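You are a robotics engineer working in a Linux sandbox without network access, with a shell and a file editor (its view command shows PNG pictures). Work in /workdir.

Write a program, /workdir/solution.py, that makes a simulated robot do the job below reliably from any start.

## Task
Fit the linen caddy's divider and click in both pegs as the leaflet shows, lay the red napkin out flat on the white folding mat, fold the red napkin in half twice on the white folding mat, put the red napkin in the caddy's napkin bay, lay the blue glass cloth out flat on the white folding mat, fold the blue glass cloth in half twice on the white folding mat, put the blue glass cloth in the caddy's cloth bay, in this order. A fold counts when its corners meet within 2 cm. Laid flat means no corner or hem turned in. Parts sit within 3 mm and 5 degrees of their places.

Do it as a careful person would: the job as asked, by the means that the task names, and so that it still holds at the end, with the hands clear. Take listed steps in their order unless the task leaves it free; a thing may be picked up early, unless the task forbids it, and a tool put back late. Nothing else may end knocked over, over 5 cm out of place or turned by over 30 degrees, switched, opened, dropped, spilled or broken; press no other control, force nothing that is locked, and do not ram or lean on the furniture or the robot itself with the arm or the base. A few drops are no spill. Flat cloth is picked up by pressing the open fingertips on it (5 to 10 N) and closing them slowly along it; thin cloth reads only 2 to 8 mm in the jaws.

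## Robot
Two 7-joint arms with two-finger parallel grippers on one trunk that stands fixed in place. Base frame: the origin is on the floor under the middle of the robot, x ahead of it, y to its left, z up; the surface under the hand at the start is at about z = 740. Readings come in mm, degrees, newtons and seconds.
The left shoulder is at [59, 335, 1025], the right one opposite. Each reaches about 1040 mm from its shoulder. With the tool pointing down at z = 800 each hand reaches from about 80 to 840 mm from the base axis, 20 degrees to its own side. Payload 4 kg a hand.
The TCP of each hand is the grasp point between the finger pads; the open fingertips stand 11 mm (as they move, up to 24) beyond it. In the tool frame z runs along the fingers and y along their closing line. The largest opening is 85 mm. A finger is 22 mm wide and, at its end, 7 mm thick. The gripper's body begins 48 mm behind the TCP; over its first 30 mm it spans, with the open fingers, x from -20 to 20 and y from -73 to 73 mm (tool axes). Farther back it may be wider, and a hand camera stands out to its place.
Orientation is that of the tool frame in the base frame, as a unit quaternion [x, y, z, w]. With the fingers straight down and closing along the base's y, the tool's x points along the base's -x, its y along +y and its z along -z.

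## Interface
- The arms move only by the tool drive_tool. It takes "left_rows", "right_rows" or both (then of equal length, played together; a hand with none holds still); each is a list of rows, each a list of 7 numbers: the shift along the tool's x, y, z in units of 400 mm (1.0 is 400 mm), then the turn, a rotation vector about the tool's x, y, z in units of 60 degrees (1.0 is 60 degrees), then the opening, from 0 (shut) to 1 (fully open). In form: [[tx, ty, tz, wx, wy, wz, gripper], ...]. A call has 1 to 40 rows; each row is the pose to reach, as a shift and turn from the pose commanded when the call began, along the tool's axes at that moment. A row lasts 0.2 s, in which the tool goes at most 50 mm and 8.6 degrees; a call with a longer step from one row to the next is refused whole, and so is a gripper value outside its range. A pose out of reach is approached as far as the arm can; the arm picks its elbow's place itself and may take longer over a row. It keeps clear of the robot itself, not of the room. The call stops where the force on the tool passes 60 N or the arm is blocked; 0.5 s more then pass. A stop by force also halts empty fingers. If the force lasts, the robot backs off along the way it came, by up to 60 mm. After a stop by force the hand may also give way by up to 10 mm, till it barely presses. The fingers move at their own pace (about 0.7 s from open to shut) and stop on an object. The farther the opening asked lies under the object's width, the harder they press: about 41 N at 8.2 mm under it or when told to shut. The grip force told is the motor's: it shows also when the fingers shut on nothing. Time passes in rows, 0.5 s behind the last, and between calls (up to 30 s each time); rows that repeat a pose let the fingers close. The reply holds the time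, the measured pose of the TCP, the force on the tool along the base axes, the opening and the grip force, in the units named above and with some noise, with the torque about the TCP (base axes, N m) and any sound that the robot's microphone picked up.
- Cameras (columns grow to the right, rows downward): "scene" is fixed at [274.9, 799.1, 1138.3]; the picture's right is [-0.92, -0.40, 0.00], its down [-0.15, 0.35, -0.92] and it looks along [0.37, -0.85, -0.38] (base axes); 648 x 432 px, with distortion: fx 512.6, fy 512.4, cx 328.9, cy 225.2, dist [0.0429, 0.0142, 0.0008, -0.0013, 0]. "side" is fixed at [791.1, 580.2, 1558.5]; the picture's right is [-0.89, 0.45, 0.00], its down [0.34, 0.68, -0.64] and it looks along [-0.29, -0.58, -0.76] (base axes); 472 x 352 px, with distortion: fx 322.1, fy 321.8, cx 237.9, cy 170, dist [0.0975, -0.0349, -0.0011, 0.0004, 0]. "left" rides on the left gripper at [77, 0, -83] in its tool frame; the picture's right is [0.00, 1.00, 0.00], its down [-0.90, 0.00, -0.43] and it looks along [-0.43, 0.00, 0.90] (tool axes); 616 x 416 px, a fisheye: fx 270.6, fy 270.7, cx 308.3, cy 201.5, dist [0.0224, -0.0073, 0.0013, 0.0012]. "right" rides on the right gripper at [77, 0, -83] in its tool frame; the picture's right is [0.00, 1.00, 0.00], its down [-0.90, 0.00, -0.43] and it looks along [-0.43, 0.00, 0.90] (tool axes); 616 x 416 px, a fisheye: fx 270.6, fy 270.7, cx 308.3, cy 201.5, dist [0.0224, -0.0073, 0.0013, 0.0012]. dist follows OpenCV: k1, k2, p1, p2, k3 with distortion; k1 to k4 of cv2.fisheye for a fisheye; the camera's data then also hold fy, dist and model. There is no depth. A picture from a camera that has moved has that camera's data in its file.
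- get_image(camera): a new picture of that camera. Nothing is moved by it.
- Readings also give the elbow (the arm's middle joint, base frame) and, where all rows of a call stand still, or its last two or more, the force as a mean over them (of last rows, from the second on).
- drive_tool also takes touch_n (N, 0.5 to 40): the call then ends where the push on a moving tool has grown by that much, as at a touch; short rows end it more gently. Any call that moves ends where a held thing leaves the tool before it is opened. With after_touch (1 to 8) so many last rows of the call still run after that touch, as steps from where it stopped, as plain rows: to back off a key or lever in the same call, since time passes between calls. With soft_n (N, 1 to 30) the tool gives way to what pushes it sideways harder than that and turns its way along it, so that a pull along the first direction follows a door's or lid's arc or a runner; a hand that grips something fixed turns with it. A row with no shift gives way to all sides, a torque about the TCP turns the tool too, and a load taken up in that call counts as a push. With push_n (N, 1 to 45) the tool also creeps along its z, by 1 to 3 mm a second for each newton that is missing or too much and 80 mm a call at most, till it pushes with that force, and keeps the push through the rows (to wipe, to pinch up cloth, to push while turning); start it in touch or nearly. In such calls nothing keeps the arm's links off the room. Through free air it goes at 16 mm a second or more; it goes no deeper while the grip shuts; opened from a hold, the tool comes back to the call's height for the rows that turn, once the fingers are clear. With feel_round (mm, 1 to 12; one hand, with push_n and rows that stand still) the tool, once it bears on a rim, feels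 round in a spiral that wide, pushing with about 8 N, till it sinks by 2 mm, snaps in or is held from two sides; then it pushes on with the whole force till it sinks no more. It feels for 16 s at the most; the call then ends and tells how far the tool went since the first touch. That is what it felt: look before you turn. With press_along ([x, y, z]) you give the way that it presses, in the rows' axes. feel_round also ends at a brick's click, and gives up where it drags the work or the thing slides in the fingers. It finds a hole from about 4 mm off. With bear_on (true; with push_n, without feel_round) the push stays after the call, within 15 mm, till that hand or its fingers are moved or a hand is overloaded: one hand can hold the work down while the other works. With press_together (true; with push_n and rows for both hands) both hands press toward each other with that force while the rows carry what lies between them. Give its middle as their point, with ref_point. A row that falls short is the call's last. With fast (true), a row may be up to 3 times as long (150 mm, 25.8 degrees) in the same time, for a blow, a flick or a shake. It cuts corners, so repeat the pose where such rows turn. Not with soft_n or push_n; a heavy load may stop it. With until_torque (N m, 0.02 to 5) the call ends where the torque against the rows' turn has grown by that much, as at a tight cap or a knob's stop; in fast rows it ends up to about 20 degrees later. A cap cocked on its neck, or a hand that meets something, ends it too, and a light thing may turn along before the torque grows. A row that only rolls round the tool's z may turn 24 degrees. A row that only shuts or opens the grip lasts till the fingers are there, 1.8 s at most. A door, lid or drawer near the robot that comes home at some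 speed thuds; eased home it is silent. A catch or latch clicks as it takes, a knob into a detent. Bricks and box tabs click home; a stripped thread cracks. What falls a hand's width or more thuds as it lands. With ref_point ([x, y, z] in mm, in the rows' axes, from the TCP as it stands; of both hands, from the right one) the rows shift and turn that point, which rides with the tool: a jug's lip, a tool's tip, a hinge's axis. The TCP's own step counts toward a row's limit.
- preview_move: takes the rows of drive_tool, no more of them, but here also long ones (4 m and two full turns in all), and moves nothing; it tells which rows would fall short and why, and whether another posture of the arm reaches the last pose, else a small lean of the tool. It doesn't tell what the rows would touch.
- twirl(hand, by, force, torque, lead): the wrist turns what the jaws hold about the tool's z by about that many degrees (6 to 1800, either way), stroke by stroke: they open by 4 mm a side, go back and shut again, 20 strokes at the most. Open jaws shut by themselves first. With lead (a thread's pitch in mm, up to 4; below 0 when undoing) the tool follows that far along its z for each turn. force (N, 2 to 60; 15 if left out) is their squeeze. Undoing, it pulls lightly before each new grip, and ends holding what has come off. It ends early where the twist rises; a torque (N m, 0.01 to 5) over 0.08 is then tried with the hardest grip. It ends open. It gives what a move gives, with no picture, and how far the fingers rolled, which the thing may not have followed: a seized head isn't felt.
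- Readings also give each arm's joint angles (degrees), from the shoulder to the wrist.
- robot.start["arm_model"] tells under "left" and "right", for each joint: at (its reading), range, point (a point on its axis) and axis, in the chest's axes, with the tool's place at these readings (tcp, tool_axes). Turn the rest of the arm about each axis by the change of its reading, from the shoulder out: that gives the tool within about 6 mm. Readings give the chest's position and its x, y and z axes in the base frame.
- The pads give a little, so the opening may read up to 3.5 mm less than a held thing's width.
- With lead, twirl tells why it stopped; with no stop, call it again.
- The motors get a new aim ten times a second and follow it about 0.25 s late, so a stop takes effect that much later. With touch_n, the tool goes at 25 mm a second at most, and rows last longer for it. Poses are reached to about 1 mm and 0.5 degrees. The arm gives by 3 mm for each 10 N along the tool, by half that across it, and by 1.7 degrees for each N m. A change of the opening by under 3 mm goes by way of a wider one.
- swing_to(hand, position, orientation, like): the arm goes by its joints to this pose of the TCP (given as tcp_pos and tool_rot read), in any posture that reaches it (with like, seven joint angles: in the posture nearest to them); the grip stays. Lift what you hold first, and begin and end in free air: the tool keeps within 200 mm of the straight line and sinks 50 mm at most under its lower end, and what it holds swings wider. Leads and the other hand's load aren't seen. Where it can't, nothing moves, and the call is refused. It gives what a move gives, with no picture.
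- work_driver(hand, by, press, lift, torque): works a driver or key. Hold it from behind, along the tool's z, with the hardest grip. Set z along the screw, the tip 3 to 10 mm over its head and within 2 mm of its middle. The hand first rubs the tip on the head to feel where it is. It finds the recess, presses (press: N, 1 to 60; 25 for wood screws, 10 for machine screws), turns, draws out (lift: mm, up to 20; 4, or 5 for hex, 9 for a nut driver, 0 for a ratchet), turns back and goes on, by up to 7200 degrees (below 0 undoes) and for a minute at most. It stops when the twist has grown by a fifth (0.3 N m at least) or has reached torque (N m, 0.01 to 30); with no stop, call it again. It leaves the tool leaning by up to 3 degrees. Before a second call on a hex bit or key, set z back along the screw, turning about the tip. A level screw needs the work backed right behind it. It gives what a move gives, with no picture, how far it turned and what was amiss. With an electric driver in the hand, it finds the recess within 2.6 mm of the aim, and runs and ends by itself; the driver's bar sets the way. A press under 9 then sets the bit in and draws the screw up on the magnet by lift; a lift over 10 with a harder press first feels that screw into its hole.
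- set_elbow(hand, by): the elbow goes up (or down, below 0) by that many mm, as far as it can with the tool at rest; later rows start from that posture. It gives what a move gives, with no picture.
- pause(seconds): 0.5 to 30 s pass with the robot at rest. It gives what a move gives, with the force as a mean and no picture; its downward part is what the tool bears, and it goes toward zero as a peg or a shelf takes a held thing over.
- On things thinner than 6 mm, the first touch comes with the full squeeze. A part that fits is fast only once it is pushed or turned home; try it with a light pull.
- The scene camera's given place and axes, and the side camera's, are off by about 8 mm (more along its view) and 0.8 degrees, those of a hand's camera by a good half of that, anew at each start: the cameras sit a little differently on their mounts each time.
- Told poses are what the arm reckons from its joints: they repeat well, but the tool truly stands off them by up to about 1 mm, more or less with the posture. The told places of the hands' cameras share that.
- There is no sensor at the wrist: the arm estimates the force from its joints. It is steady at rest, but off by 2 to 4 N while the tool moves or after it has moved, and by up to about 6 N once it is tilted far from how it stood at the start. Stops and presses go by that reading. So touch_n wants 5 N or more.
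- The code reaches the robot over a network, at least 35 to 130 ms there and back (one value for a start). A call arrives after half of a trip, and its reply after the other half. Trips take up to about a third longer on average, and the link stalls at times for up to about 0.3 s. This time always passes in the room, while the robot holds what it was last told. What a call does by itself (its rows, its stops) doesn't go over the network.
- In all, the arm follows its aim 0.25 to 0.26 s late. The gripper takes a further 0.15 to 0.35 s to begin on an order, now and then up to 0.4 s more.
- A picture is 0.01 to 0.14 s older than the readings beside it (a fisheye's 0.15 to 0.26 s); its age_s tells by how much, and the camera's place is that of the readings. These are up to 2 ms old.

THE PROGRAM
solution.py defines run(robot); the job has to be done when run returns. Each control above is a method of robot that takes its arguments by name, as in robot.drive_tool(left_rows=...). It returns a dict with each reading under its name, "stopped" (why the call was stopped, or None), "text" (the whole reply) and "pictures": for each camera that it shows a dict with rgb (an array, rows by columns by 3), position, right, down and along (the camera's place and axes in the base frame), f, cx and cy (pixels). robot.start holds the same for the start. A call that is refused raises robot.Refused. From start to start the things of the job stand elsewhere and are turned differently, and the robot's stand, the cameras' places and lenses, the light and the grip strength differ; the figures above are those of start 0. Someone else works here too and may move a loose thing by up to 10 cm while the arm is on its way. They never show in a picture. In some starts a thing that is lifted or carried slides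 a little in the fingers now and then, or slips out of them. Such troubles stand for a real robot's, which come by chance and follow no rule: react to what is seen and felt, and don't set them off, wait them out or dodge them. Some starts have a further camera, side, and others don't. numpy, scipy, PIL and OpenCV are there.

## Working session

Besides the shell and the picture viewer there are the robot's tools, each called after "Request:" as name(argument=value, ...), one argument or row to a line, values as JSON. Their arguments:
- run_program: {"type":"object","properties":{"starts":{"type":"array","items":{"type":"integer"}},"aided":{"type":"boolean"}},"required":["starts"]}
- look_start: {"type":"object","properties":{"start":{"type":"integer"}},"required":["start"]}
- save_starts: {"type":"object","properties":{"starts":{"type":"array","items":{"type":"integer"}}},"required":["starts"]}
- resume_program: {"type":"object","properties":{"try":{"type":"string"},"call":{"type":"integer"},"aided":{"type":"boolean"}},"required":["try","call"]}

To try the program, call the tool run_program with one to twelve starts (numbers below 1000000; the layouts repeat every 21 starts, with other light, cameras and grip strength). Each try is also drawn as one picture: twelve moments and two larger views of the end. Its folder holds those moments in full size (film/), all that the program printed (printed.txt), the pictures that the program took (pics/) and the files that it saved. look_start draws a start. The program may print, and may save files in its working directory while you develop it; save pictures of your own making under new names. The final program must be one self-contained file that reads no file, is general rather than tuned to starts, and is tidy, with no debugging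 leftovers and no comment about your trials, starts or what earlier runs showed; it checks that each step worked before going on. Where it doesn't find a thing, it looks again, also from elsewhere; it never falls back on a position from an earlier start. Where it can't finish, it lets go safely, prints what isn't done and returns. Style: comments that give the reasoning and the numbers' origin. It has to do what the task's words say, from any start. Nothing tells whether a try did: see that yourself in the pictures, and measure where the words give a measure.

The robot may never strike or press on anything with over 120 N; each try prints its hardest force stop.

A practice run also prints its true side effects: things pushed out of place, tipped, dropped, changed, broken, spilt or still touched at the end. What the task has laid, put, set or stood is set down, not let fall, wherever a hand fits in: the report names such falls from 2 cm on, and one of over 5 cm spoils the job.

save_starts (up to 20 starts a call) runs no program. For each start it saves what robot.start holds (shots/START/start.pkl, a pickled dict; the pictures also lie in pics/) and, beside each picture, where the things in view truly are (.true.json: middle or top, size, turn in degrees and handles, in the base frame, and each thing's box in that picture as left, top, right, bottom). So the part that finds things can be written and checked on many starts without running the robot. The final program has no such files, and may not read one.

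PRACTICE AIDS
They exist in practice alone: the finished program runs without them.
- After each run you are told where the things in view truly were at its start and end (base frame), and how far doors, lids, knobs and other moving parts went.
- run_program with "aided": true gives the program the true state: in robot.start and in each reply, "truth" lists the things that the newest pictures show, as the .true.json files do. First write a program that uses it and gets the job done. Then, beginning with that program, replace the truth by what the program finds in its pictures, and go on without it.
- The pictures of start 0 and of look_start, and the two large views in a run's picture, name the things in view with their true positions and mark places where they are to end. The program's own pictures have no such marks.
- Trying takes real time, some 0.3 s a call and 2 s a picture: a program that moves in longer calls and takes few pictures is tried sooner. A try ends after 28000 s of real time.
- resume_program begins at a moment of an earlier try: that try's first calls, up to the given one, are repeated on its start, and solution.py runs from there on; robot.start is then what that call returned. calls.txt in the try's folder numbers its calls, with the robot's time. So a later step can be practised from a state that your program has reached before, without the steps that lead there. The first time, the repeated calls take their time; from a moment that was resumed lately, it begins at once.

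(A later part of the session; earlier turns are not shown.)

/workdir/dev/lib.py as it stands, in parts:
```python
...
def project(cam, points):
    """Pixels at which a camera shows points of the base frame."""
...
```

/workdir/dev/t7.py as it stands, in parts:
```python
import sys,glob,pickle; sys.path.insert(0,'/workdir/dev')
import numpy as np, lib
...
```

View /workdir/view/a.png

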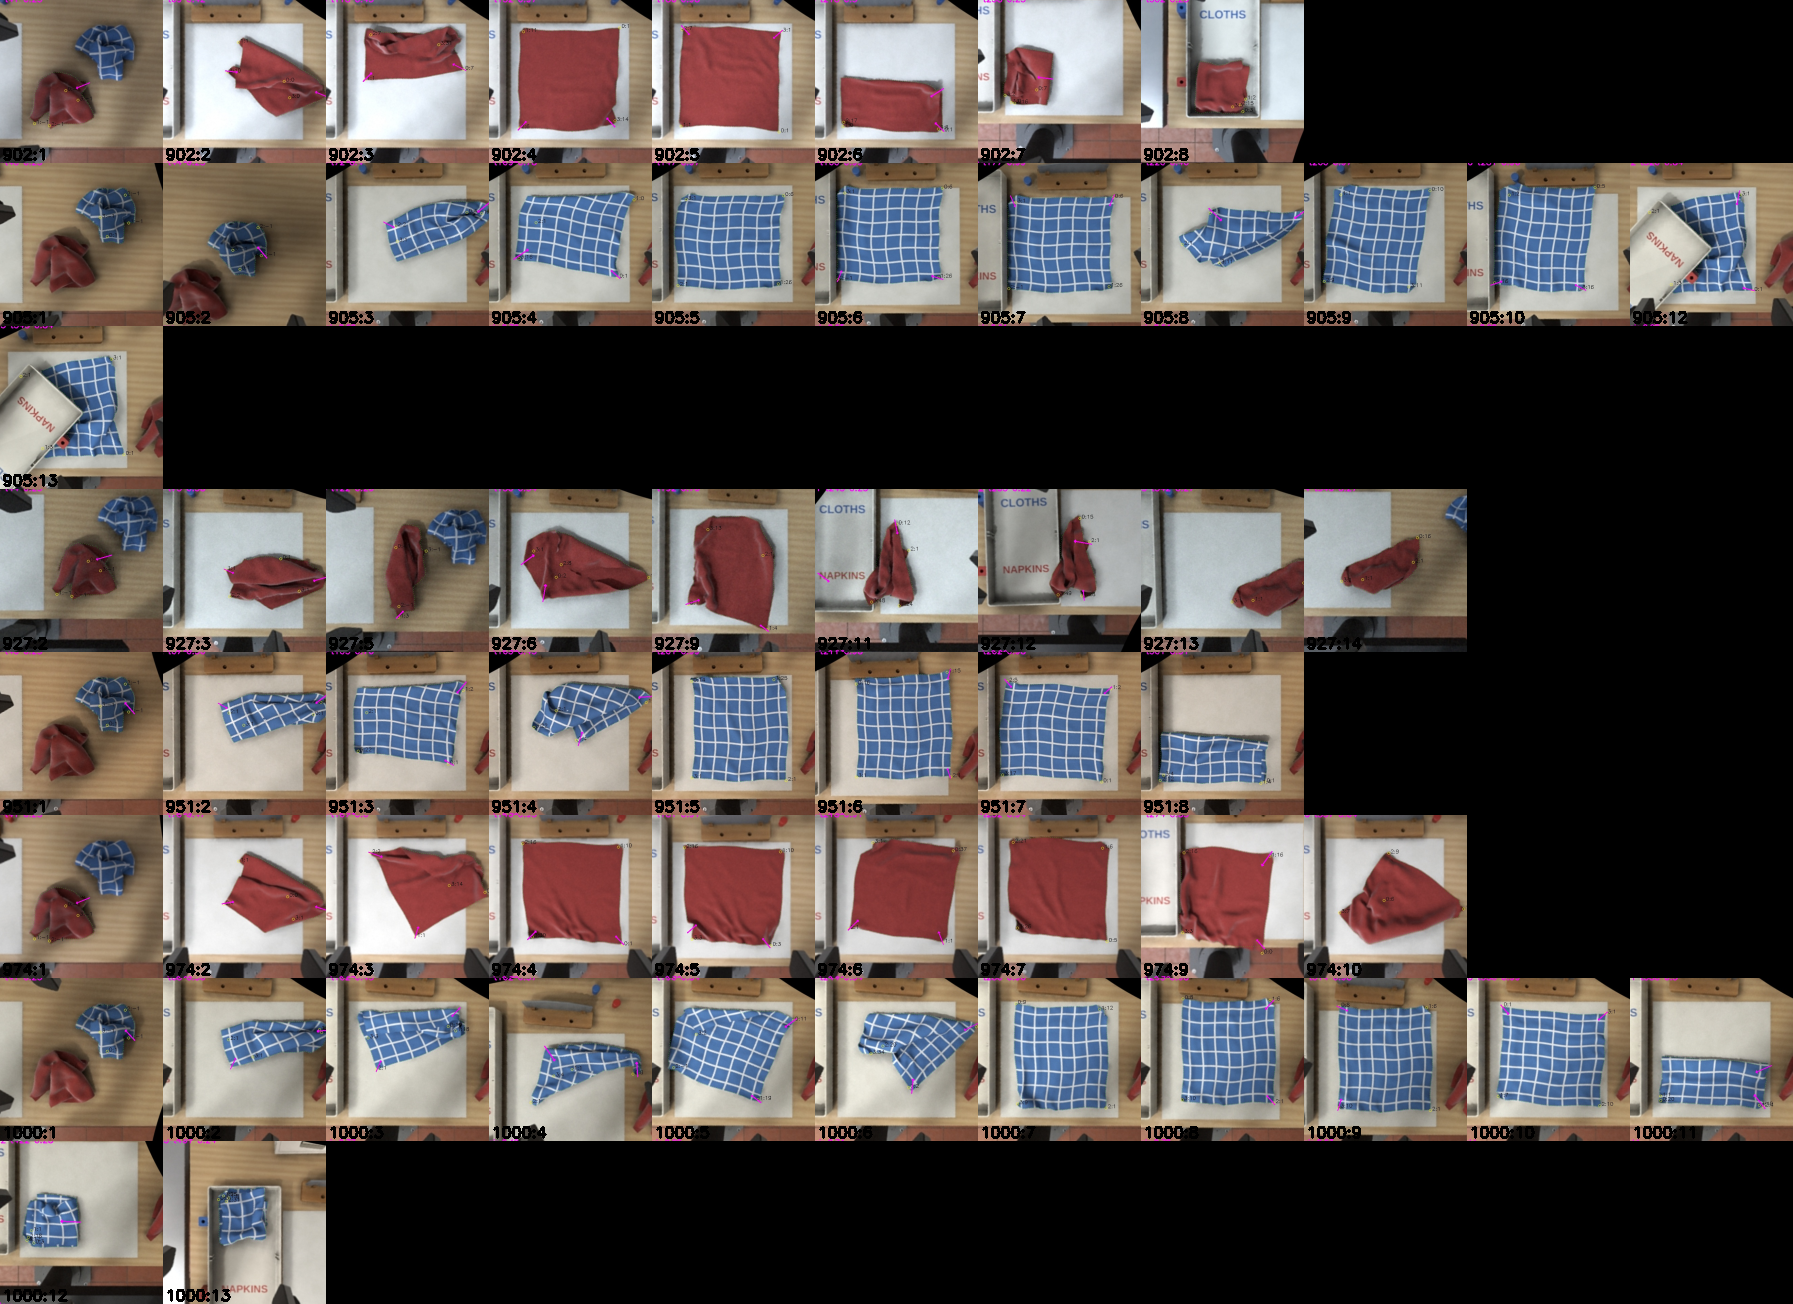

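```bash
cd /workdir; for s in 951 974 927 853; do echo "=== $s"; grep -B12 -m1 "PREVIEW" runs/048_start$s/log.txt | grep -E "MOVE|q |elbow|hanging|PREVIEW" | cut -c1-250; done
```

```text
=== 951
   q  {'l': [12, 74, -8, 33, -8, 92, 32], 'r': [0, 68, -5, 48, -16, 84, 47]}
 MOVE pair 0.73 [0.95, 0.8] [('c0', 7, 4, 'z1'), ('c1', 16, 8, 'z2')]
   elbow left 35 dt 1.7 [50, 55, -12, 67, 14, 61, 145]
   q hover {'l': [50, 55, -12, 67, 14, 61, 145], 'r': [11, 52, -2, 70, -1, 59, 39]}
 217:0.0 227:2.7 234:6.6  TRUTH hanging span 224 t=128 [[0, 120, 323], [-3, -108, 330], [9, -142, 44], [28, 87, 59]] open 0.1 top 344 d [229, 288, 231, 267, 383, 335]
  PREVIEW left hand would fall short: row 4, 5, 6 (row 4: joint 6, 7 at its end (1 is at the shoulder); short by 125.0 mm and 0.0 degrees; another posture of the arm reaches the last pose)
=== 974
 MOVE pair 0.72 [0.95, 0.34] [('c0', -13, 14, 'z0'), ('c1', 7, 2, 'z16')]
   elbow left 54 dt 2.1 [55, 42, -14, 98, 25, 37, 144]
   q hover {'l': [55, 42, -14, 98, 25, 37, 144], 'r': [7, 48, -20, 83, 15, 53, 24]}
 244:0.0 253:1.7 258:4.8  TRUTH hanging span 250 t=301 [[1, 143, 323], [0, -130, 341], [16, -132, 66], [21, 134, 71]] open 0.08 top 343 d [274, 275, 267, 252, 377, 378]
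  PREVIEW left hand would fall short: row 4, 5, 6 (row 4: joint 6, 7 at its end (1 is at the shoulder); short by 102.0 mm and 0.0 degrees; another posture of the arm reaches the last pose)
=== 927
 MOVE pair 0.26 [0.95, 0.23] [('c1', 5, 5, 'z28'), ('c2', -1, -6, 'z1')]
   q hover {'l': [39, 32, -16, 120, 24, 33, 11], 'r': [40, 51, -2, 74, -8, 58, -47]}
 157:0.0 162:4.3  TRUTH hanging span 155 t=307 [[33, -117, 295], [-8, 67, 328], [-3, -83, 320], [77, 11, 212]] open 0.14 top 353 d [192, 151, 165, 159, 56, 154]
  PREVIEW left hand would fall short: row 4, 5 (row 4: joint 6, 7 at its end (1 is at the shoulder); short by 41.0 mm and 1.0 degrees; another posture of the arm reaches the last pose)
=== 853
   q  {'l': [26, 67, 14, 50, -39, 80, -141], 'r': [8, 63, 23, 64, -37, 83, -114]}
 MOVE pair 0.75 [0.95, 0.95] [('c3', -3, -2, 'z1'), ('c2', -3, -7, 'z1')]
   q hover {'l': [68, 55, 0, 65, 4, 61, -10], 'r': [7, 45, 0, 87, -3, 50, -142]}
 264:0.0 273:2.6 281:7.4  TRUTH hanging span 270 t=170 [[16, 142, 63], [-2, -132, 57], [0, -137, 321], [-8, 133, 324]] open 0.06 top 344 d [275, 264, 271, 262, 381, 376]
  PREVIEW right hand would fall short: row 1, 2, 3, 4, 5, 6 (row 1: joint 6, 7 at its end (1 is at the shoulder); short by 70.0 mm and 31.0 degrees; another posture of the arm reaches the last pose)
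```

```bash
cd /workdir; grep -h "elbow" runs/048_start*/log.txt | cut -c1-120 | head -70; grep -n -A14 "c2', 4, 2, 'z16'" runs/048_start905/log.txt | cut -c1-250; grep -n -A5 "c2', -1, 1, 'z-1'" runs/048_start905/log.txt | cut -c1-250
```

```text
   elbow left 22 dt 1.5 [38, 45, -15, 90, 17, 44, 53]
   elbow left 29 dt 1.6 [45, 55, 18, 66, -24, 55, -148]
   elbow left 88 dt 2.4 [59, 54, -12, 68, 14, 60, 143]
   elbow left 22 dt 1.5 [68, 52, 16, 73, -12, 55, -135]
   elbow left 27 dt 1.5 [24, 58, -16, 59, 12, 65, 11]
   elbow left 38 dt 1.8 [64, 57, -12, 62, 20, 57, 151]
   elbow right 60 dt 2.2 [-8, 34, -14, 114, 4, 38, 16]
   elbow left 54 dt 1.8 [66, 50, 20, 78, -14, 58, -42]
   elbow right 26 dt 1.7 [1, 48, -12, 82, 5, 51, 3]
   elbow right 38 dt 2.1 [-29, 16, -41, 91, -18, 73, 84]
   elbow left 45 dt 2.0 [57, 52, -12, 74, 14, 57, 151]
   elbow left 162 dt 1.0 [-3, 53, -113, 107, 77, 117, 175]
   elbow left 86 dt 2.4 [29, 58, 19, 59, -21, 68, -142]
   elbow left 91 dt 2.7 [15, 33, -20, 119, -174, -28, 98]
   elbow left 118 dt 1.5 [-37, 38, -77, 86, -173, -64, 58]
   elbow right 33 dt 2.1 [-24, 21, -27, 82, -19, 80, 93]
   elbow right 59 dt 2.0 [17, 53, 19, 70, -19, 61, -129]
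   elbow left 51 dt 1.9 [57, 57, -17, 63, 25, 57, 149]
   elbow right 54 dt 2.1 [-5, 40, -16, 102, 5, 42, 17]
   elbow right 85 dt 0.8 [37, 36, 106, 122, -69, 117, -175]
   elbow right 149 dt 0.8 [32, 54, 90, 138, -80, 106, -175]
   elbow left 26 dt 1.5 [58, 48, -14, 88, 50, 40, 81]
   elbow left 152 dt 0.9 [-6, 51, -110, 110, 87, 87, 175]
   elbow left 85 dt 2.7 [3, 20, -33, 84, -14, 64, 62]
   elbow right 27 dt 1.6 [46, 44, -14, 91, 18, 47, -17]
   elbow right 24 dt 1.6 [34, 32, -18, 129, 61, 34, 28]
   elbow right 21 dt 1.4 [13, 50, 18, 78, -23, 54, -127]
   elbow left 27 dt 1.8 [22, 66, -15, 42, 11, 74, 17]
   elbow left 29 dt 1.6 [60, 61, -14, 53, 20, 66, 149]
   elbow right 54 dt 2.0 [-2, 40, -16, 102, 12, 49, 11]
   elbow left 53 dt 2.0 [58, 51, 15, 75, -8, 60, -37]
   elbow right 20 dt 1.5 [62, 41, 18, 99, -14, 41, -137]
   elbow right 33 dt 1.8 [47, 60, 16, 55, -16, 70, -112]
   elbow left 177 dt 0.9 [-3, 56, -114, 108, 79, 117, 175]
   elbow right 33 dt 2.0 [-18, 20, -27, 83, -19, 76, 87]
   elbow left 35 dt 1.7 [50, 55, -12, 67, 14, 61, 145]
   elbow left 194 dt 0.9 [-6, 58, -115, 113, 90, 116, 175]
   elbow left 54 dt 2.1 [55, 42, -14, 98, 25, 37, 144]
   elbow left 185 dt 1.0 [-10, 55, -113, 115, 92, 104, 175]
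69: MOVE pair 0.80 [0.95, 0.95] [('c2', 4, 2, 'z16'), ('c3', 7, 2, 'z16')]
70-   q hover {'l': [18, 34, -13, 115, 13, 32, -58], 'r': [25, 34, -12, 115, 11, 29, -72]}
71-  pinched [('l', 'W35', 'lean0', 5.2), ('r', 'W35', 'lean0', 2.5)]  l:c2[-4, 2, 14] r:c3[0, 0, 15]
72- 245:0.0 250:3.8  TRUTH hanging span 244 t=298 [[48, -155, 47], [4, 101, 42], [0, 128, 338], [0, -129, 339]] open 0.12 top 341 d [260, 297, 258, 297, 409, 376]
73-  held 26 misses [ 6.3 33.7]
74-  lays [(0, 9.0), (-180, 123.0)] flip to 1.0 True
75-Laying out the blue cloth: stopped in row 20 (left hand): the arm was blocked; the commanded pose is now the measured one.
76-LOOK 11 blue area 0.52 box [289.6 219.3] whole False
77-  TRUTH  t=317 [[-130, -165, 1], [-112, 73, 3], [99, 137, 1], [150, -128, 1]] open 0.84 top 34 d [239, 221, 270, 283, 380, 331]
78-LOOK 12 blue area 0.55 box [289.  233.2] whole True
79-  TRUTH  t=320 [[-130, -165, 1], [-112, 73, 3], [99, 137, 1], [150, -128, 1]] open 0.84 top 34 d [239, 221, 270, 283, 380, 331]
80- MOVE pair 0.82 [0.95, 0.8] [('c0', -2, 1, 'z1'), ('c3', 3, 4, 'z1')]
81-SHORT [('left hand out of reach, approached as far as the arm can', 'row 17 (row 17: the arm would meet the other arm; short by 26.0 mm and 1.0 degrees)')] {'l': [37, 32, -22, 96, 25, 53, -66]}
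82-travel: a pose is out of reach
83-swing refused it found no way there; nothing moved
41: MOVE pair 0.65 [0.95, 0.95] [('c2', -1, 1, 'z-1'), ('c1', 6, -2, 'z26')]
42-   q hover {'l': [65, 36, 36, 120, -17, 27, -87], 'r': [22, 32, -5, 118, 1, 28, -45]}
43-Laying out the blue cloth: stopped in row 3 (left hand): the force on the tool passed its limit at 66 N (the readings are from after the stop); the commanded pose is now the measured one.
44-LOOK 7 blue area 1.04 box [312.6 285.5] whole True
45-  TRUTH  t=177 [[172, -122, 6], [-89, -110, 26], [-95, 184, -1], [158, 164, 1]] open 0.99 top 26 d [263, 296, 254, 287, 407, 371]
46-  flat? gaps [ 5.3  2.3 14.5  1.6] waves 15 short -1 area 1.04
```

```bash
cd /workdir; ls runs | tr '\n' ' '; echo; for r in 018 019 020 021 022; do for d in runs/${r}_*; do echo "== $d"; tail -12 $d/log.txt 2>/dev/null | cut -c1-210; done; done
```

```text
003_start0 004_start0 005_start18 005_start2 006_start0 006_start18 006_start2 007_start18 008_start18 009_start18 010_start18 010_start2 011_start2 012_start2 013_start2 014_start2 015_start2 016_start2 017_start2 018_start2 019_start2 020_start2 021_start2 022_start2 023_start0 024_start1 024_start11 024_start14 024_start15 024_start16 024_start5 025_start0 025_start11 026_start0 026_start10 026_start12 026_start3 026_start4 026_start6 026_start7 026_start8 027_start12 027_start15 027_start32 028_start0 028_start12 028_start15 028_start32 029_start1 029_start11 029_start2 029_start5 030_start2 031_start2 032_start2 033_start13 033_start2 033_start23 033_start24 034_start123 034_start128 034_start150 034_start176 034_start202 034_start230 034_start237 034_start29 034_start3 034_start55 034_start83 034_start90 035_start254 035_start276 035_start300 035_start323 035_start349 035_start375 035_start398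 035_start401 035_start423 035_start447 035_start470 035_start496 036_start496 037_start496 038_start496 039_start496 040_start496 041_start496 042_start496 043_start496 044_start496 045_start506 045_start528 045_start552 045_start575 045_start601 045_start627 045_start650 045_start653 045_start675 045_start699 045_start722 045_start748 046_start496 047_start496 048_start1000 048_start758 048_start780 048_start804 048_start827 048_start853 048_start879 048_start902 048_start905 048_start927 048_start951 048_start974 
== runs/018_start2
 t=114.5 ([[647, 106, 752], [637, -159, 753], [334, -166, 753], [345, 96, 750]], 0.98, 755.0)
right slack 102.54292392328111
left slack 105.28845427546742
pinch dt 4.1 right t 124.1 p [593.7, -132.8, 767.1] F [-0.4, -6.3, 6.4] o 2.1 gf 39.1 q [19, 51, 0, 81, -3, 46, -16] 
pinch dt 4.1 left t 124.1 p [387.2, -135.7, 768.8] F [0.3, -2.1, 6.1] o 2.4 gf 44.6 q [53, 52, -13, 82, 28, 48, -82] 
 t=124.1 ([[646, 106, 753], [618, -141, 760], [347, -153, 761], [344, 93, 749]], 0.88, 762.0)
over t=128.0 ([[646, 108, 747], [623, 65, 764], [360, 84, 771], [344, 93, 749]], 0.45, 771.0)
 left t 128.0 p [385.1, 61.0, 771.0] F [2.0, -1.6, 0.8] o 2.4 gf 44.8 q [41, 38, -8, 116, 34, 26, -80] 
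released t=130.1 ([[647, 108, 747], [624, 39, 759], [348, 100, 745], [343, 94, 750]], 0.47, 765.0)
LOOKa t=133.4 ([[647, 108, 747], [624, 39, 759], [348, 100, 745], [343, 94, 750]], 0.47, 765.0)
{'name': 'blue glass cloth', 'centre': [486.0, 38.0, 747.0], 'corners': [[336.0, 90.0, 743.0], [329.0, -24.0, 746.0], [638.0, -18.0, 753.0], [647.0, 108.0, 747.0]], 'top_z': 765.0, 'own_corners': [[647.0, 108.0
45.89122438430786
== runs/019_start2
pinch dt 3.6 right t 148.2 p [603.3, 8.2, 769.0] F [2.9, 0.3, 6.7] o 2.4 gf 13.0 q [34, 60, 21, 64, -39, 62, -96] 
 t=148.2 ([[626, 106, 754], [611, 89, 765], [357, 116, 745], [346, 120, 749]], 0.47, 765.0)
over t=152.6 ([[370, 130, 763], [361, 108, 771], [345, 115, 745], [346, 120, 749]], 0.27, 771.0)
 left t 152.6 p [360.0, 99.4, 775.9] F [-2.2, -7.8, -0.4] o 2.8 gf 13.1 q [27, 34, -8, 140, 4, -14, -123] 
 right t 152.6 p [351.6, 16.6, 777.4] F [-0.5, 7.7, 1.2] o 2.4 gf 13.1 q [52, 36, 0, 126, -48, -4, -93] 
open t=156.4 ([[347, 125, 754], [346, 105, 767], [343, 115, 745], [346, 120, 749]], 0.27, 767.0)
wiped t=160.4 ([[346, 127, 747], [333, 107, 749], [341, 115, 745], [345, 120, 749]], 0.27, 766.0)
 left t 160.4 p [318.2, 102.3, 825.9] F [-1.7, -1.8, -0.7] o 19.6 gf 0.0 q [10, 26, -36, 143, -64, -13, -61] 
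 right t 160.4 p [309.0, 18.2, 828.3] F [-1.3, -0.5, -0.9] o 19.6 gf 0.0 q [76, 27, 24, 129, -51, 8, -97] 
LOOKa t=166.2 ([[346, 127, 747], [333, 107, 749], [341, 115, 745], [345, 120, 749]], 0.27, 766.0)
{'name': 'blue glass cloth', 'centre': [408.0, 50.0, 748.0], 'corners': [[322.0, -10.0, 755.0], [475.0, -23.0, 754.0], [491.0, 114.0, 747.0], [346.0, 127.0, 747.0]], 'top_z': 766.0, 'own_corners': [[346.0, 127.
107.09523510932922
== runs/020_start2
pinch dt 3.5 left t 177.3 p [447.4, 46.8, 768.8] F [3.5, -0.6, 7.0] o 7.7 gf 18.3 q [52, 48, 30, 95, -33, 50, -92] 
 t=177.3 ([[347, 130, 746], [333, 107, 749], [341, 116, 745], [347, 122, 749]], 0.24, 770.0)
hang t=180.3 ([[408, 129, 821], [399, 98, 802], [421, 104, 805], [417, 104, 798]], 0.09, 953.0)
 left t 180.3 p [405.7, 50.0, 954.3] F [0.7, -0.7, -0.9] o 6.6 gf 14.3 q [66, 27, 40, 95, -19, 66, -106] 
above t=183.7 ([[711, 291, 824], [683, 311, 807], [692, 290, 809], [696, 290, 804]], 0.09, 959.0)
 left t 183.7 p [636.9, 292.9, 959.9] F [-0.6, -2.3, -1.3] o 3.5 gf 44.8 q [13, 41, 20, 64, -13, 77, 5] 
down t=187.5 ([[719, 318, 745], [680, 312, 745], [696, 298, 745], [692, 294, 745]], 0.23, 788.0)
 left t 187.5 p [634.8, 214.5, 780.9] F [-2.7, -1.0, 3.3] o 3.5 gf 44.7 q [30, 58, 25, 69, -8, 60, -12] 
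open t=189.4 ([[718, 318, 745], [680, 312, 745], [696, 298, 745], [692, 294, 745]], 0.24, 789.0)
end t=192.8 ([[719, 309, 746], [680, 312, 745], [696, 298, 745], [692, 294, 745]], 0.24, 790.0)
{'name': 'blue glass cloth', 'centre': [635.0, 255.0, 753.0], 'corners': [[569.0, 187.0, 756.0], [692.0, 176.0, 752.0], [719.0, 309.0, 746.0], [570.0, 319.0, 746.0]], 'top_z': 790.0, 'own_corners': [[719.0, 309
65.73161268234253
== runs/021_start2
pinch dt 4.1 left t 178.3 p [392.9, 84.2, 769.5] F [2.1, 3.6, 7.2] o 4.9 gf 44.9 q [40, 38, 10, 117, -27, 26, -4] 
 t=178.3 ([[357, 105, 756], [341, 93, 759], [355, 105, 757], [361, 106, 755]], 0.24, 770.0)
hang t=181.3 ([[344, 57, 936], [331, 42, 941], [339, 56, 941], [361, 69, 930]], 0.11, 961.0)
 left t 181.3 p [388.1, 42.6, 956.5] F [0.5, -0.3, 1.0] o 4.5 gf 45.1 q [58, 23, 24, 97, -11, 63, -27] 
above t=184.3 ([[575, 228, 941], [563, 213, 945], [570, 226, 945], [593, 240, 935]], 0.1, 966.0)
 left t 184.3 p [619.5, 212.8, 961.2] F [-0.4, -0.4, -0.4] o 4.5 gf 45.1 q [25, 40, 26, 66, -17, 76, 2] 
down t=188.3 ([[576, 299, 757], [562, 289, 770], [571, 301, 762], [591, 299, 754]], 0.18, 782.0)
 left t 188.3 p [617.9, 288.7, 781.8] F [-0.9, -0.2, 0.9] o 4.5 gf 44.9 q [4, 51, 14, 82, -32, 54, 29] 
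open t=190.1 ([[574, 317, 750], [558, 299, 760], [569, 309, 750], [592, 302, 753]], 0.18, 787.0)
end t=193.9 ([[572, 319, 745], [558, 303, 758], [569, 311, 745], [592, 303, 753]], 0.19, 783.0)
{'name': 'blue glass cloth', 'centre': [625.0, 259.0, 759.0], 'corners': [[558.0, 303.0, 758.0], [556.0, 205.0, 754.0], [695.0, 212.0, 745.0], [664.0, 334.0, 772.0]], 'top_z': 783.0, 'own_corners': [[572.0, 319
69.38331365585327
== runs/022_start2
pinch dt 3.5 right t 174.7 p [335.5, 17.1, 768.4] F [-32.4, 2.5, 4.0] o 20.3 gf 40.1 q [65, 39, 24, 122, -70, 21, -75] 
 t=174.7 ([[382, 122, 775], [370, 99, 751], [368, 107, 750], [366, 109, 755]], 0.23, 775.0)
73.2740152657731
hang t=177.7 ([[403, 123, 955], [397, 99, 932], [396, 108, 926], [392, 112, 930]], 0.07, 955.0)
above t=181.2 ([[678, 326, 953], [677, 302, 930], [678, 311, 924], [673, 315, 927]], 0.08, 953.0)
down t=185.0 ([[596, 325, 787], [596, 301, 764], [597, 310, 758], [594, 316, 760]], 0.21, 787.0)
 left t 185.0 p [593.7, 294.8, 781.7] F [-1.9, -0.3, 2.3] o 5.9 gf 14.4 q [9, 44, 21, 105, -61, 34, -31] 
 right t 185.0 p [596.2, 206.6, 779.7] F [-1.6, -0.2, 0.8] o 3.5 gf 12.3 q [55, 62, 29, 68, -60, 38, -89] 
open t=187.2 ([[577, 327, 777], [579, 302, 760], [579, 312, 759], [582, 318, 761]], 0.23, 779.0)
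end t=192.5 ([[553, 329, 759], [561, 304, 746], [563, 313, 747], [565, 319, 753]], 0.25, 770.0)
{'name': 'blue glass cloth', 'centre': [628.0, 264.0, 752.0], 'corners': [[553.0, 329.0, 759.0], [572.0, 184.0, 766.0], [708.0, 204.0, 755.0], [698.0, 341.0, 757.0]], 'top_z': 770.0, 'own_corners': [[553.0, 329
77.40141892433167
```

```bash
cd /workdir; grep -H -E "^(ONCE|TWICE|STOWED)" runs/03[4-9]*/log.txt runs/04[0-7]*/log.txt | cut -c6-230; cat dev/e36.py dev/e38.py
```

```text
034_start55/log.txt:ONCE t=204 sides [147, 294, 146, 303] ERR [((0, 1), [-19, -15, 13]), ((3, 2), [-9, -3, 7])] z [2, 15, 7, 0] top 15
034_start55/log.txt:TWICE t=233 sides [142, 164, 143, 207] SPREAD xy 179 3d 179 [[13, 51], [-4, 40], [81, -18], [-89, -74]] z [1, 16, 13, 11] top 24
034_start55/log.txt:STOWED t=264 sides [142, 171, 177, 140] SPREAD xy 60 3d 61 [[-22, 7], [-6, 22], [19, -33], [10, 3]] z [6, 2, 12, 5] top 32 in bay [-87. -81.] [86. 86.]
035_start375/log.txt:ONCE t=183 sides [293, 137, 308, 138] ERR [((0, 1), [15, -35, 15]), ((3, 2), [11, 9, 8])] z [1, 16, 12, 4] top 23
035_start375/log.txt:TWICE t=223 sides [156, 161, 142, 153] SPREAD xy 30 3d 31 [[0, 19], [12, -5], [-3, -6], [-10, -9]] z [1, 9, 5, 8] top 24
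035_start375/log.txt:STOWED t=259 sides [159, 202, 142, 243] SPREAD xy 232 3d 233 [[90, -143], [-39, 33], [-26, 52], [-25, 59]] z [51, 12, 25, 31] top 58 in bay [ -70. -135.] [121.  67.]
035_start401/log.txt:ONCE t=208 sides [134, 312, 128, 304] ERR [((0, 1), [-15, 4, 8]), ((3, 2), [-8, -10, -13])] z [2, 10, 8, 21] top 21
035_start401/log.txt:TWICE t=234 sides [146, 134, 162, 139] SPREAD xy 34 3d 35 [[11, 4], [-2, 6], [-21, -6], [12, -4]] z [2, 7, 12, 7] top 40
035_start401/log.txt:STOWED t=265 sides [230, 88, 243, 122] SPREAD xy 182 3d 182 [[24, 40], [-56, -123], [14, 45], [18, 39]] z [16, 11, 3, 13] top 74 in bay [ -63. -165.] [79. 41.]
035_start496/log.txt:ONCE t=227 sides [307, 138, 303, 128] ERR [((0, 1), [-25, 18, 2]), ((3, 2), [1, -6, 19])] z [1, 3, 20, 1] top 20
035_start496/log.txt:TWICE t=269 sides [170, 154, 87, 204] SPREAD xy 98 3d 99 [[-28, -49], [-30, -10], [38, 25], [20, 35]] z [12, 26, 4, 1] top 39
035_start496/log.txt:STOWED t=299 sides [160, 202, 186, 166] SPREAD xy 136 3d 138 [[-36, -4], [30, 24], [52, 37], [-47, -56]] z [3, 3, 28, 4] top 50 in bay [ -84. -109.] [73. 76.]
041_start496/log.txt:ONCE t=232 sides [305, 269, 302, 266] ERR [((0, 1), [-260, 17, 17]), ((3, 2), [-270, 14, 0])] z [1, 18, 1, 1] top 18
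042_start496/log.txt:ONCE t=232 sides [211, 301, 230, 312] ERR [((0, 1), [-223, -90, 17]), ((3, 2), [-23, 15, -12])] z [2, 19, 1, 13] top 27
044_start496/log.txt:ONCE t=242 sides [318, 147, 314, 113] ERR [((0, 1), [33, -7, 1]), ((3, 2), [0, 7, -14])] z [7, 8, 1, 15] top 20
044_start496/log.txt:TWICE t=275 sides [139, 133, 134, 179] SPREAD xy 17 3d 23 [[-5, 6], [9, -4], [1, -1], [-5, -1]] z [22, 9, 1, 15] top 46
044_start496/log.txt:STOWED t=314 sides [114, 266, 110, 271] SPREAD xy 249 3d 249 [[-78, 81], [-57, 64], [8, -86], [127, -60]] z [7, 15, 4, 16] top 63 in bay [ -81. -191.] [127.  68.]
045_start552/log.txt:ONCE t=277 sides [147, 292, 160, 297] ERR [((0, 3), [-4, -12, 1]), ((1, 2), [-48, -2, 1])] z [1, 0, 1, 2] top 15
045_start552/log.txt:TWICE t=315 sides [161, 135, 168, 152] SPREAD xy 52 3d 53 [[-2, 5], [30, -1], [-22, 5], [-6, -10]] z [1, 14, 23, 1] top 25
045_start552/log.txt:STOWED t=351 sides [158, 118, 174, 137] SPREAD xy 51 3d 51 [[12, 0], [2, 23], [-18, -23], [4, -1]] z [2, 16, 16, 3] top 45 in bay [-95. -85.] [47. 94.]
045_start675/log.txt:ONCE t=317 sides [145, 281, 140, 295] ERR [((0, 3), [9, 2, 0]), ((1, 2), [9, -7, -6])] z [1, 7, 1, 1] top 17
045_start675/log.txt:TWICE t=353 sides [154, 142, 131, 172] SPREAD xy 69 3d 73 [[-24, 18], [-2, 13], [2, 0], [25, -31]] z [5, 1, 1, 27] top 27
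045_start675/log.txt:STOWED t=391 sides [152, 157, 121, 153] SPREAD xy 88 3d 94 [[32, 19], [12, -3], [6, -4], [-50, -11]] z [15, 12, 11, 47] top 47 in bay [-100.  -74.] [81. 70.]
def run(robot):
    bench=restored(robot,'035_start496'); bench.colour='blue'; bot=bench.bot; bot.picture('scene')
    o=see_cloth(bench,'blue',bench.mat); slide(bench,o.corners()[0]+[0,8,0])
    try: do_cloth(bench,'blue',see_cloth(bench,'blue',bench.mat))
    except Setback as e: print('SETBACK',e); cloth_probe(bench,'')
def test_pinch(bench, grips, poses, F):
    bot = bench.bot; out = {h: '' for h in grips}
    def rel(tag):
        for h, g in grips.items():
            C = own(bench); k = int(length((C - g.edge)[:, :2]).argmin()); d = C[k] - at(g.edge, 742); t = bot.tips(h) - at(g.edge, 742)
            out[h] += ' %s(%.0f,%.0f|f %.0f,%.1f o%.1f)' % (tag, d @ g.inward, d[2], t @ g.inward - bot.opening(h) / 2, t[2], bot.opening(h))
    rel('0')
    bot.go({h: [(poses[h][0][0] + rise * UP, poses[h][0][1], g.width) for rise in (22, 4)] for h, g in grips.items()}, step=30, rest=1)
    widths = {h: bot.opening(h) for h in grips}
    shares = np.r_[0, 0, np.linspace(0, 1, 3 + int(max(widths.values()) / 5)), 1]
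    r = bot.drive({h: [(bot.place(h) + (0.42 * widths[h] * share + 0.3 * (k % 2)) * g.inward, bot.axes(h), widths[h] * (1 - share)) for k, share in enumerate(shares)]
               for h, g in grips.items()}, push_n=F); rel('shut')
    for h in grips: out[h] += ' Fz%.0f' % bot.force(h)[2]
    bot.drive({h: [(bot.place(h) + rise * UP + rise / 2 * g.inward, bot.axes(h), 0) for rise in (7, 14, 14)] for h, g in grips.items()}); rel('up')
    bot.go({h: [(at(poses[h][0][0] - 4 * g.inward, poses[h][0][0][2] + 5), None, None)] for h, g in grips.items()}, step=12)
    release(bench, {h: -g.inward for h, g in grips.items()}, wipe=10); rel('rel')
    for h in grips: print(' ', h[0], out[h], r['stopped'] or '')

def run(robot):
    bench = restored(robot, '035_start496'); bench.colour = 'blue'; bot = bench.bot; bot.picture('scene')
    for ks, F, W, th in (((2, 0), 16, 34, 3), ((2, 0), 16, 27, 3), ((2, 0), 7, 34, 4), ((3, 0), 7, 42, 3), ((3, 0), 24, 30, 2.5), ((2, 0), 12, 38, 3.5), ((2, 0), 7, 27, 2), ((3, 0), 12, 48, 2.5)):
        C = own(bench); grips = {}
        for h, k in zip(HANDS, ks):
            inward = unit(at(C.mean(0) - C[k], 0)); grips[h] = edge_grip(bench, at(C[k], 742) + 3 * inward, inward, W, 9, W * np.radians(th))
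        poses = {h: list(hand_options(bench, h, [pinch_station(bench, g)], 1 if (h == 'left') == (ks[h == 'right'] in (1, 2)) else -1, 0)[11][1]) for h, g in grips.items()}
        hover(bench, grips, poses); print(ks, 'F', F, 'W', W, 'th', th, [round(lean_of(bot.axes(h)), 1) for h in HANDS], [round(np.degrees(np.arcsin(bot.axes(h)[:, 2] @ g.inward)), 1) for h, g in grips.items()])
        test_pinch(bench, grips, poses, F)
    see_cloth(bench, 'blue', bench.mat)
```

```bash
cd /workdir; cat > dev/cv.py <<'E'
import sys; sys.path.insert(0,'/workdir/dev')
from lib import *
import glob
ims=[]
for f in sys.argv[1:]:
    d=pickle.load(open(f,'rb')); cam=d['cam']; c=project(cam,d['point']); x,y=int(c[0]),int(c[1])
    im=cv2.copyMakeBorder(cam['rgb'][...,::-1],100,100,100,100,cv2.BORDER_CONSTANT)[y+100-60:y+100+60,x+100-60:x+100+60]
    im=cv2.resize(im,None,fx=3.5,fy=3.5,interpolation=cv2.INTER_CUBIC)
    for k,p in enumerate(d['corners']):
        q=(project(cam,p)-[x-60,y-60])*3.5+1.25; cv2.circle(im,tuple(int(v) for v in q),3,(0,255,255),1); cv2.putText(im,'%d:%d'%(k,p[2]-742),(int(q[0])+8,int(q[1])),0,0.4,(0,255,0),1)
    cv2.putText(im,f[14:],(3,14),0,0.45,(255,0,255),1); ims.append(im)
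while len(ims)%4: ims.append(ims[0]*0)
cv2.imwrite('/workdir/view/a.png',np.vstack([np.hstack(ims[i:i+4]) for i in range(0,len(ims),4)]))
E
python3 dev/cv.py runs/048*/close_*.pkl
```

```text
(no output)
```

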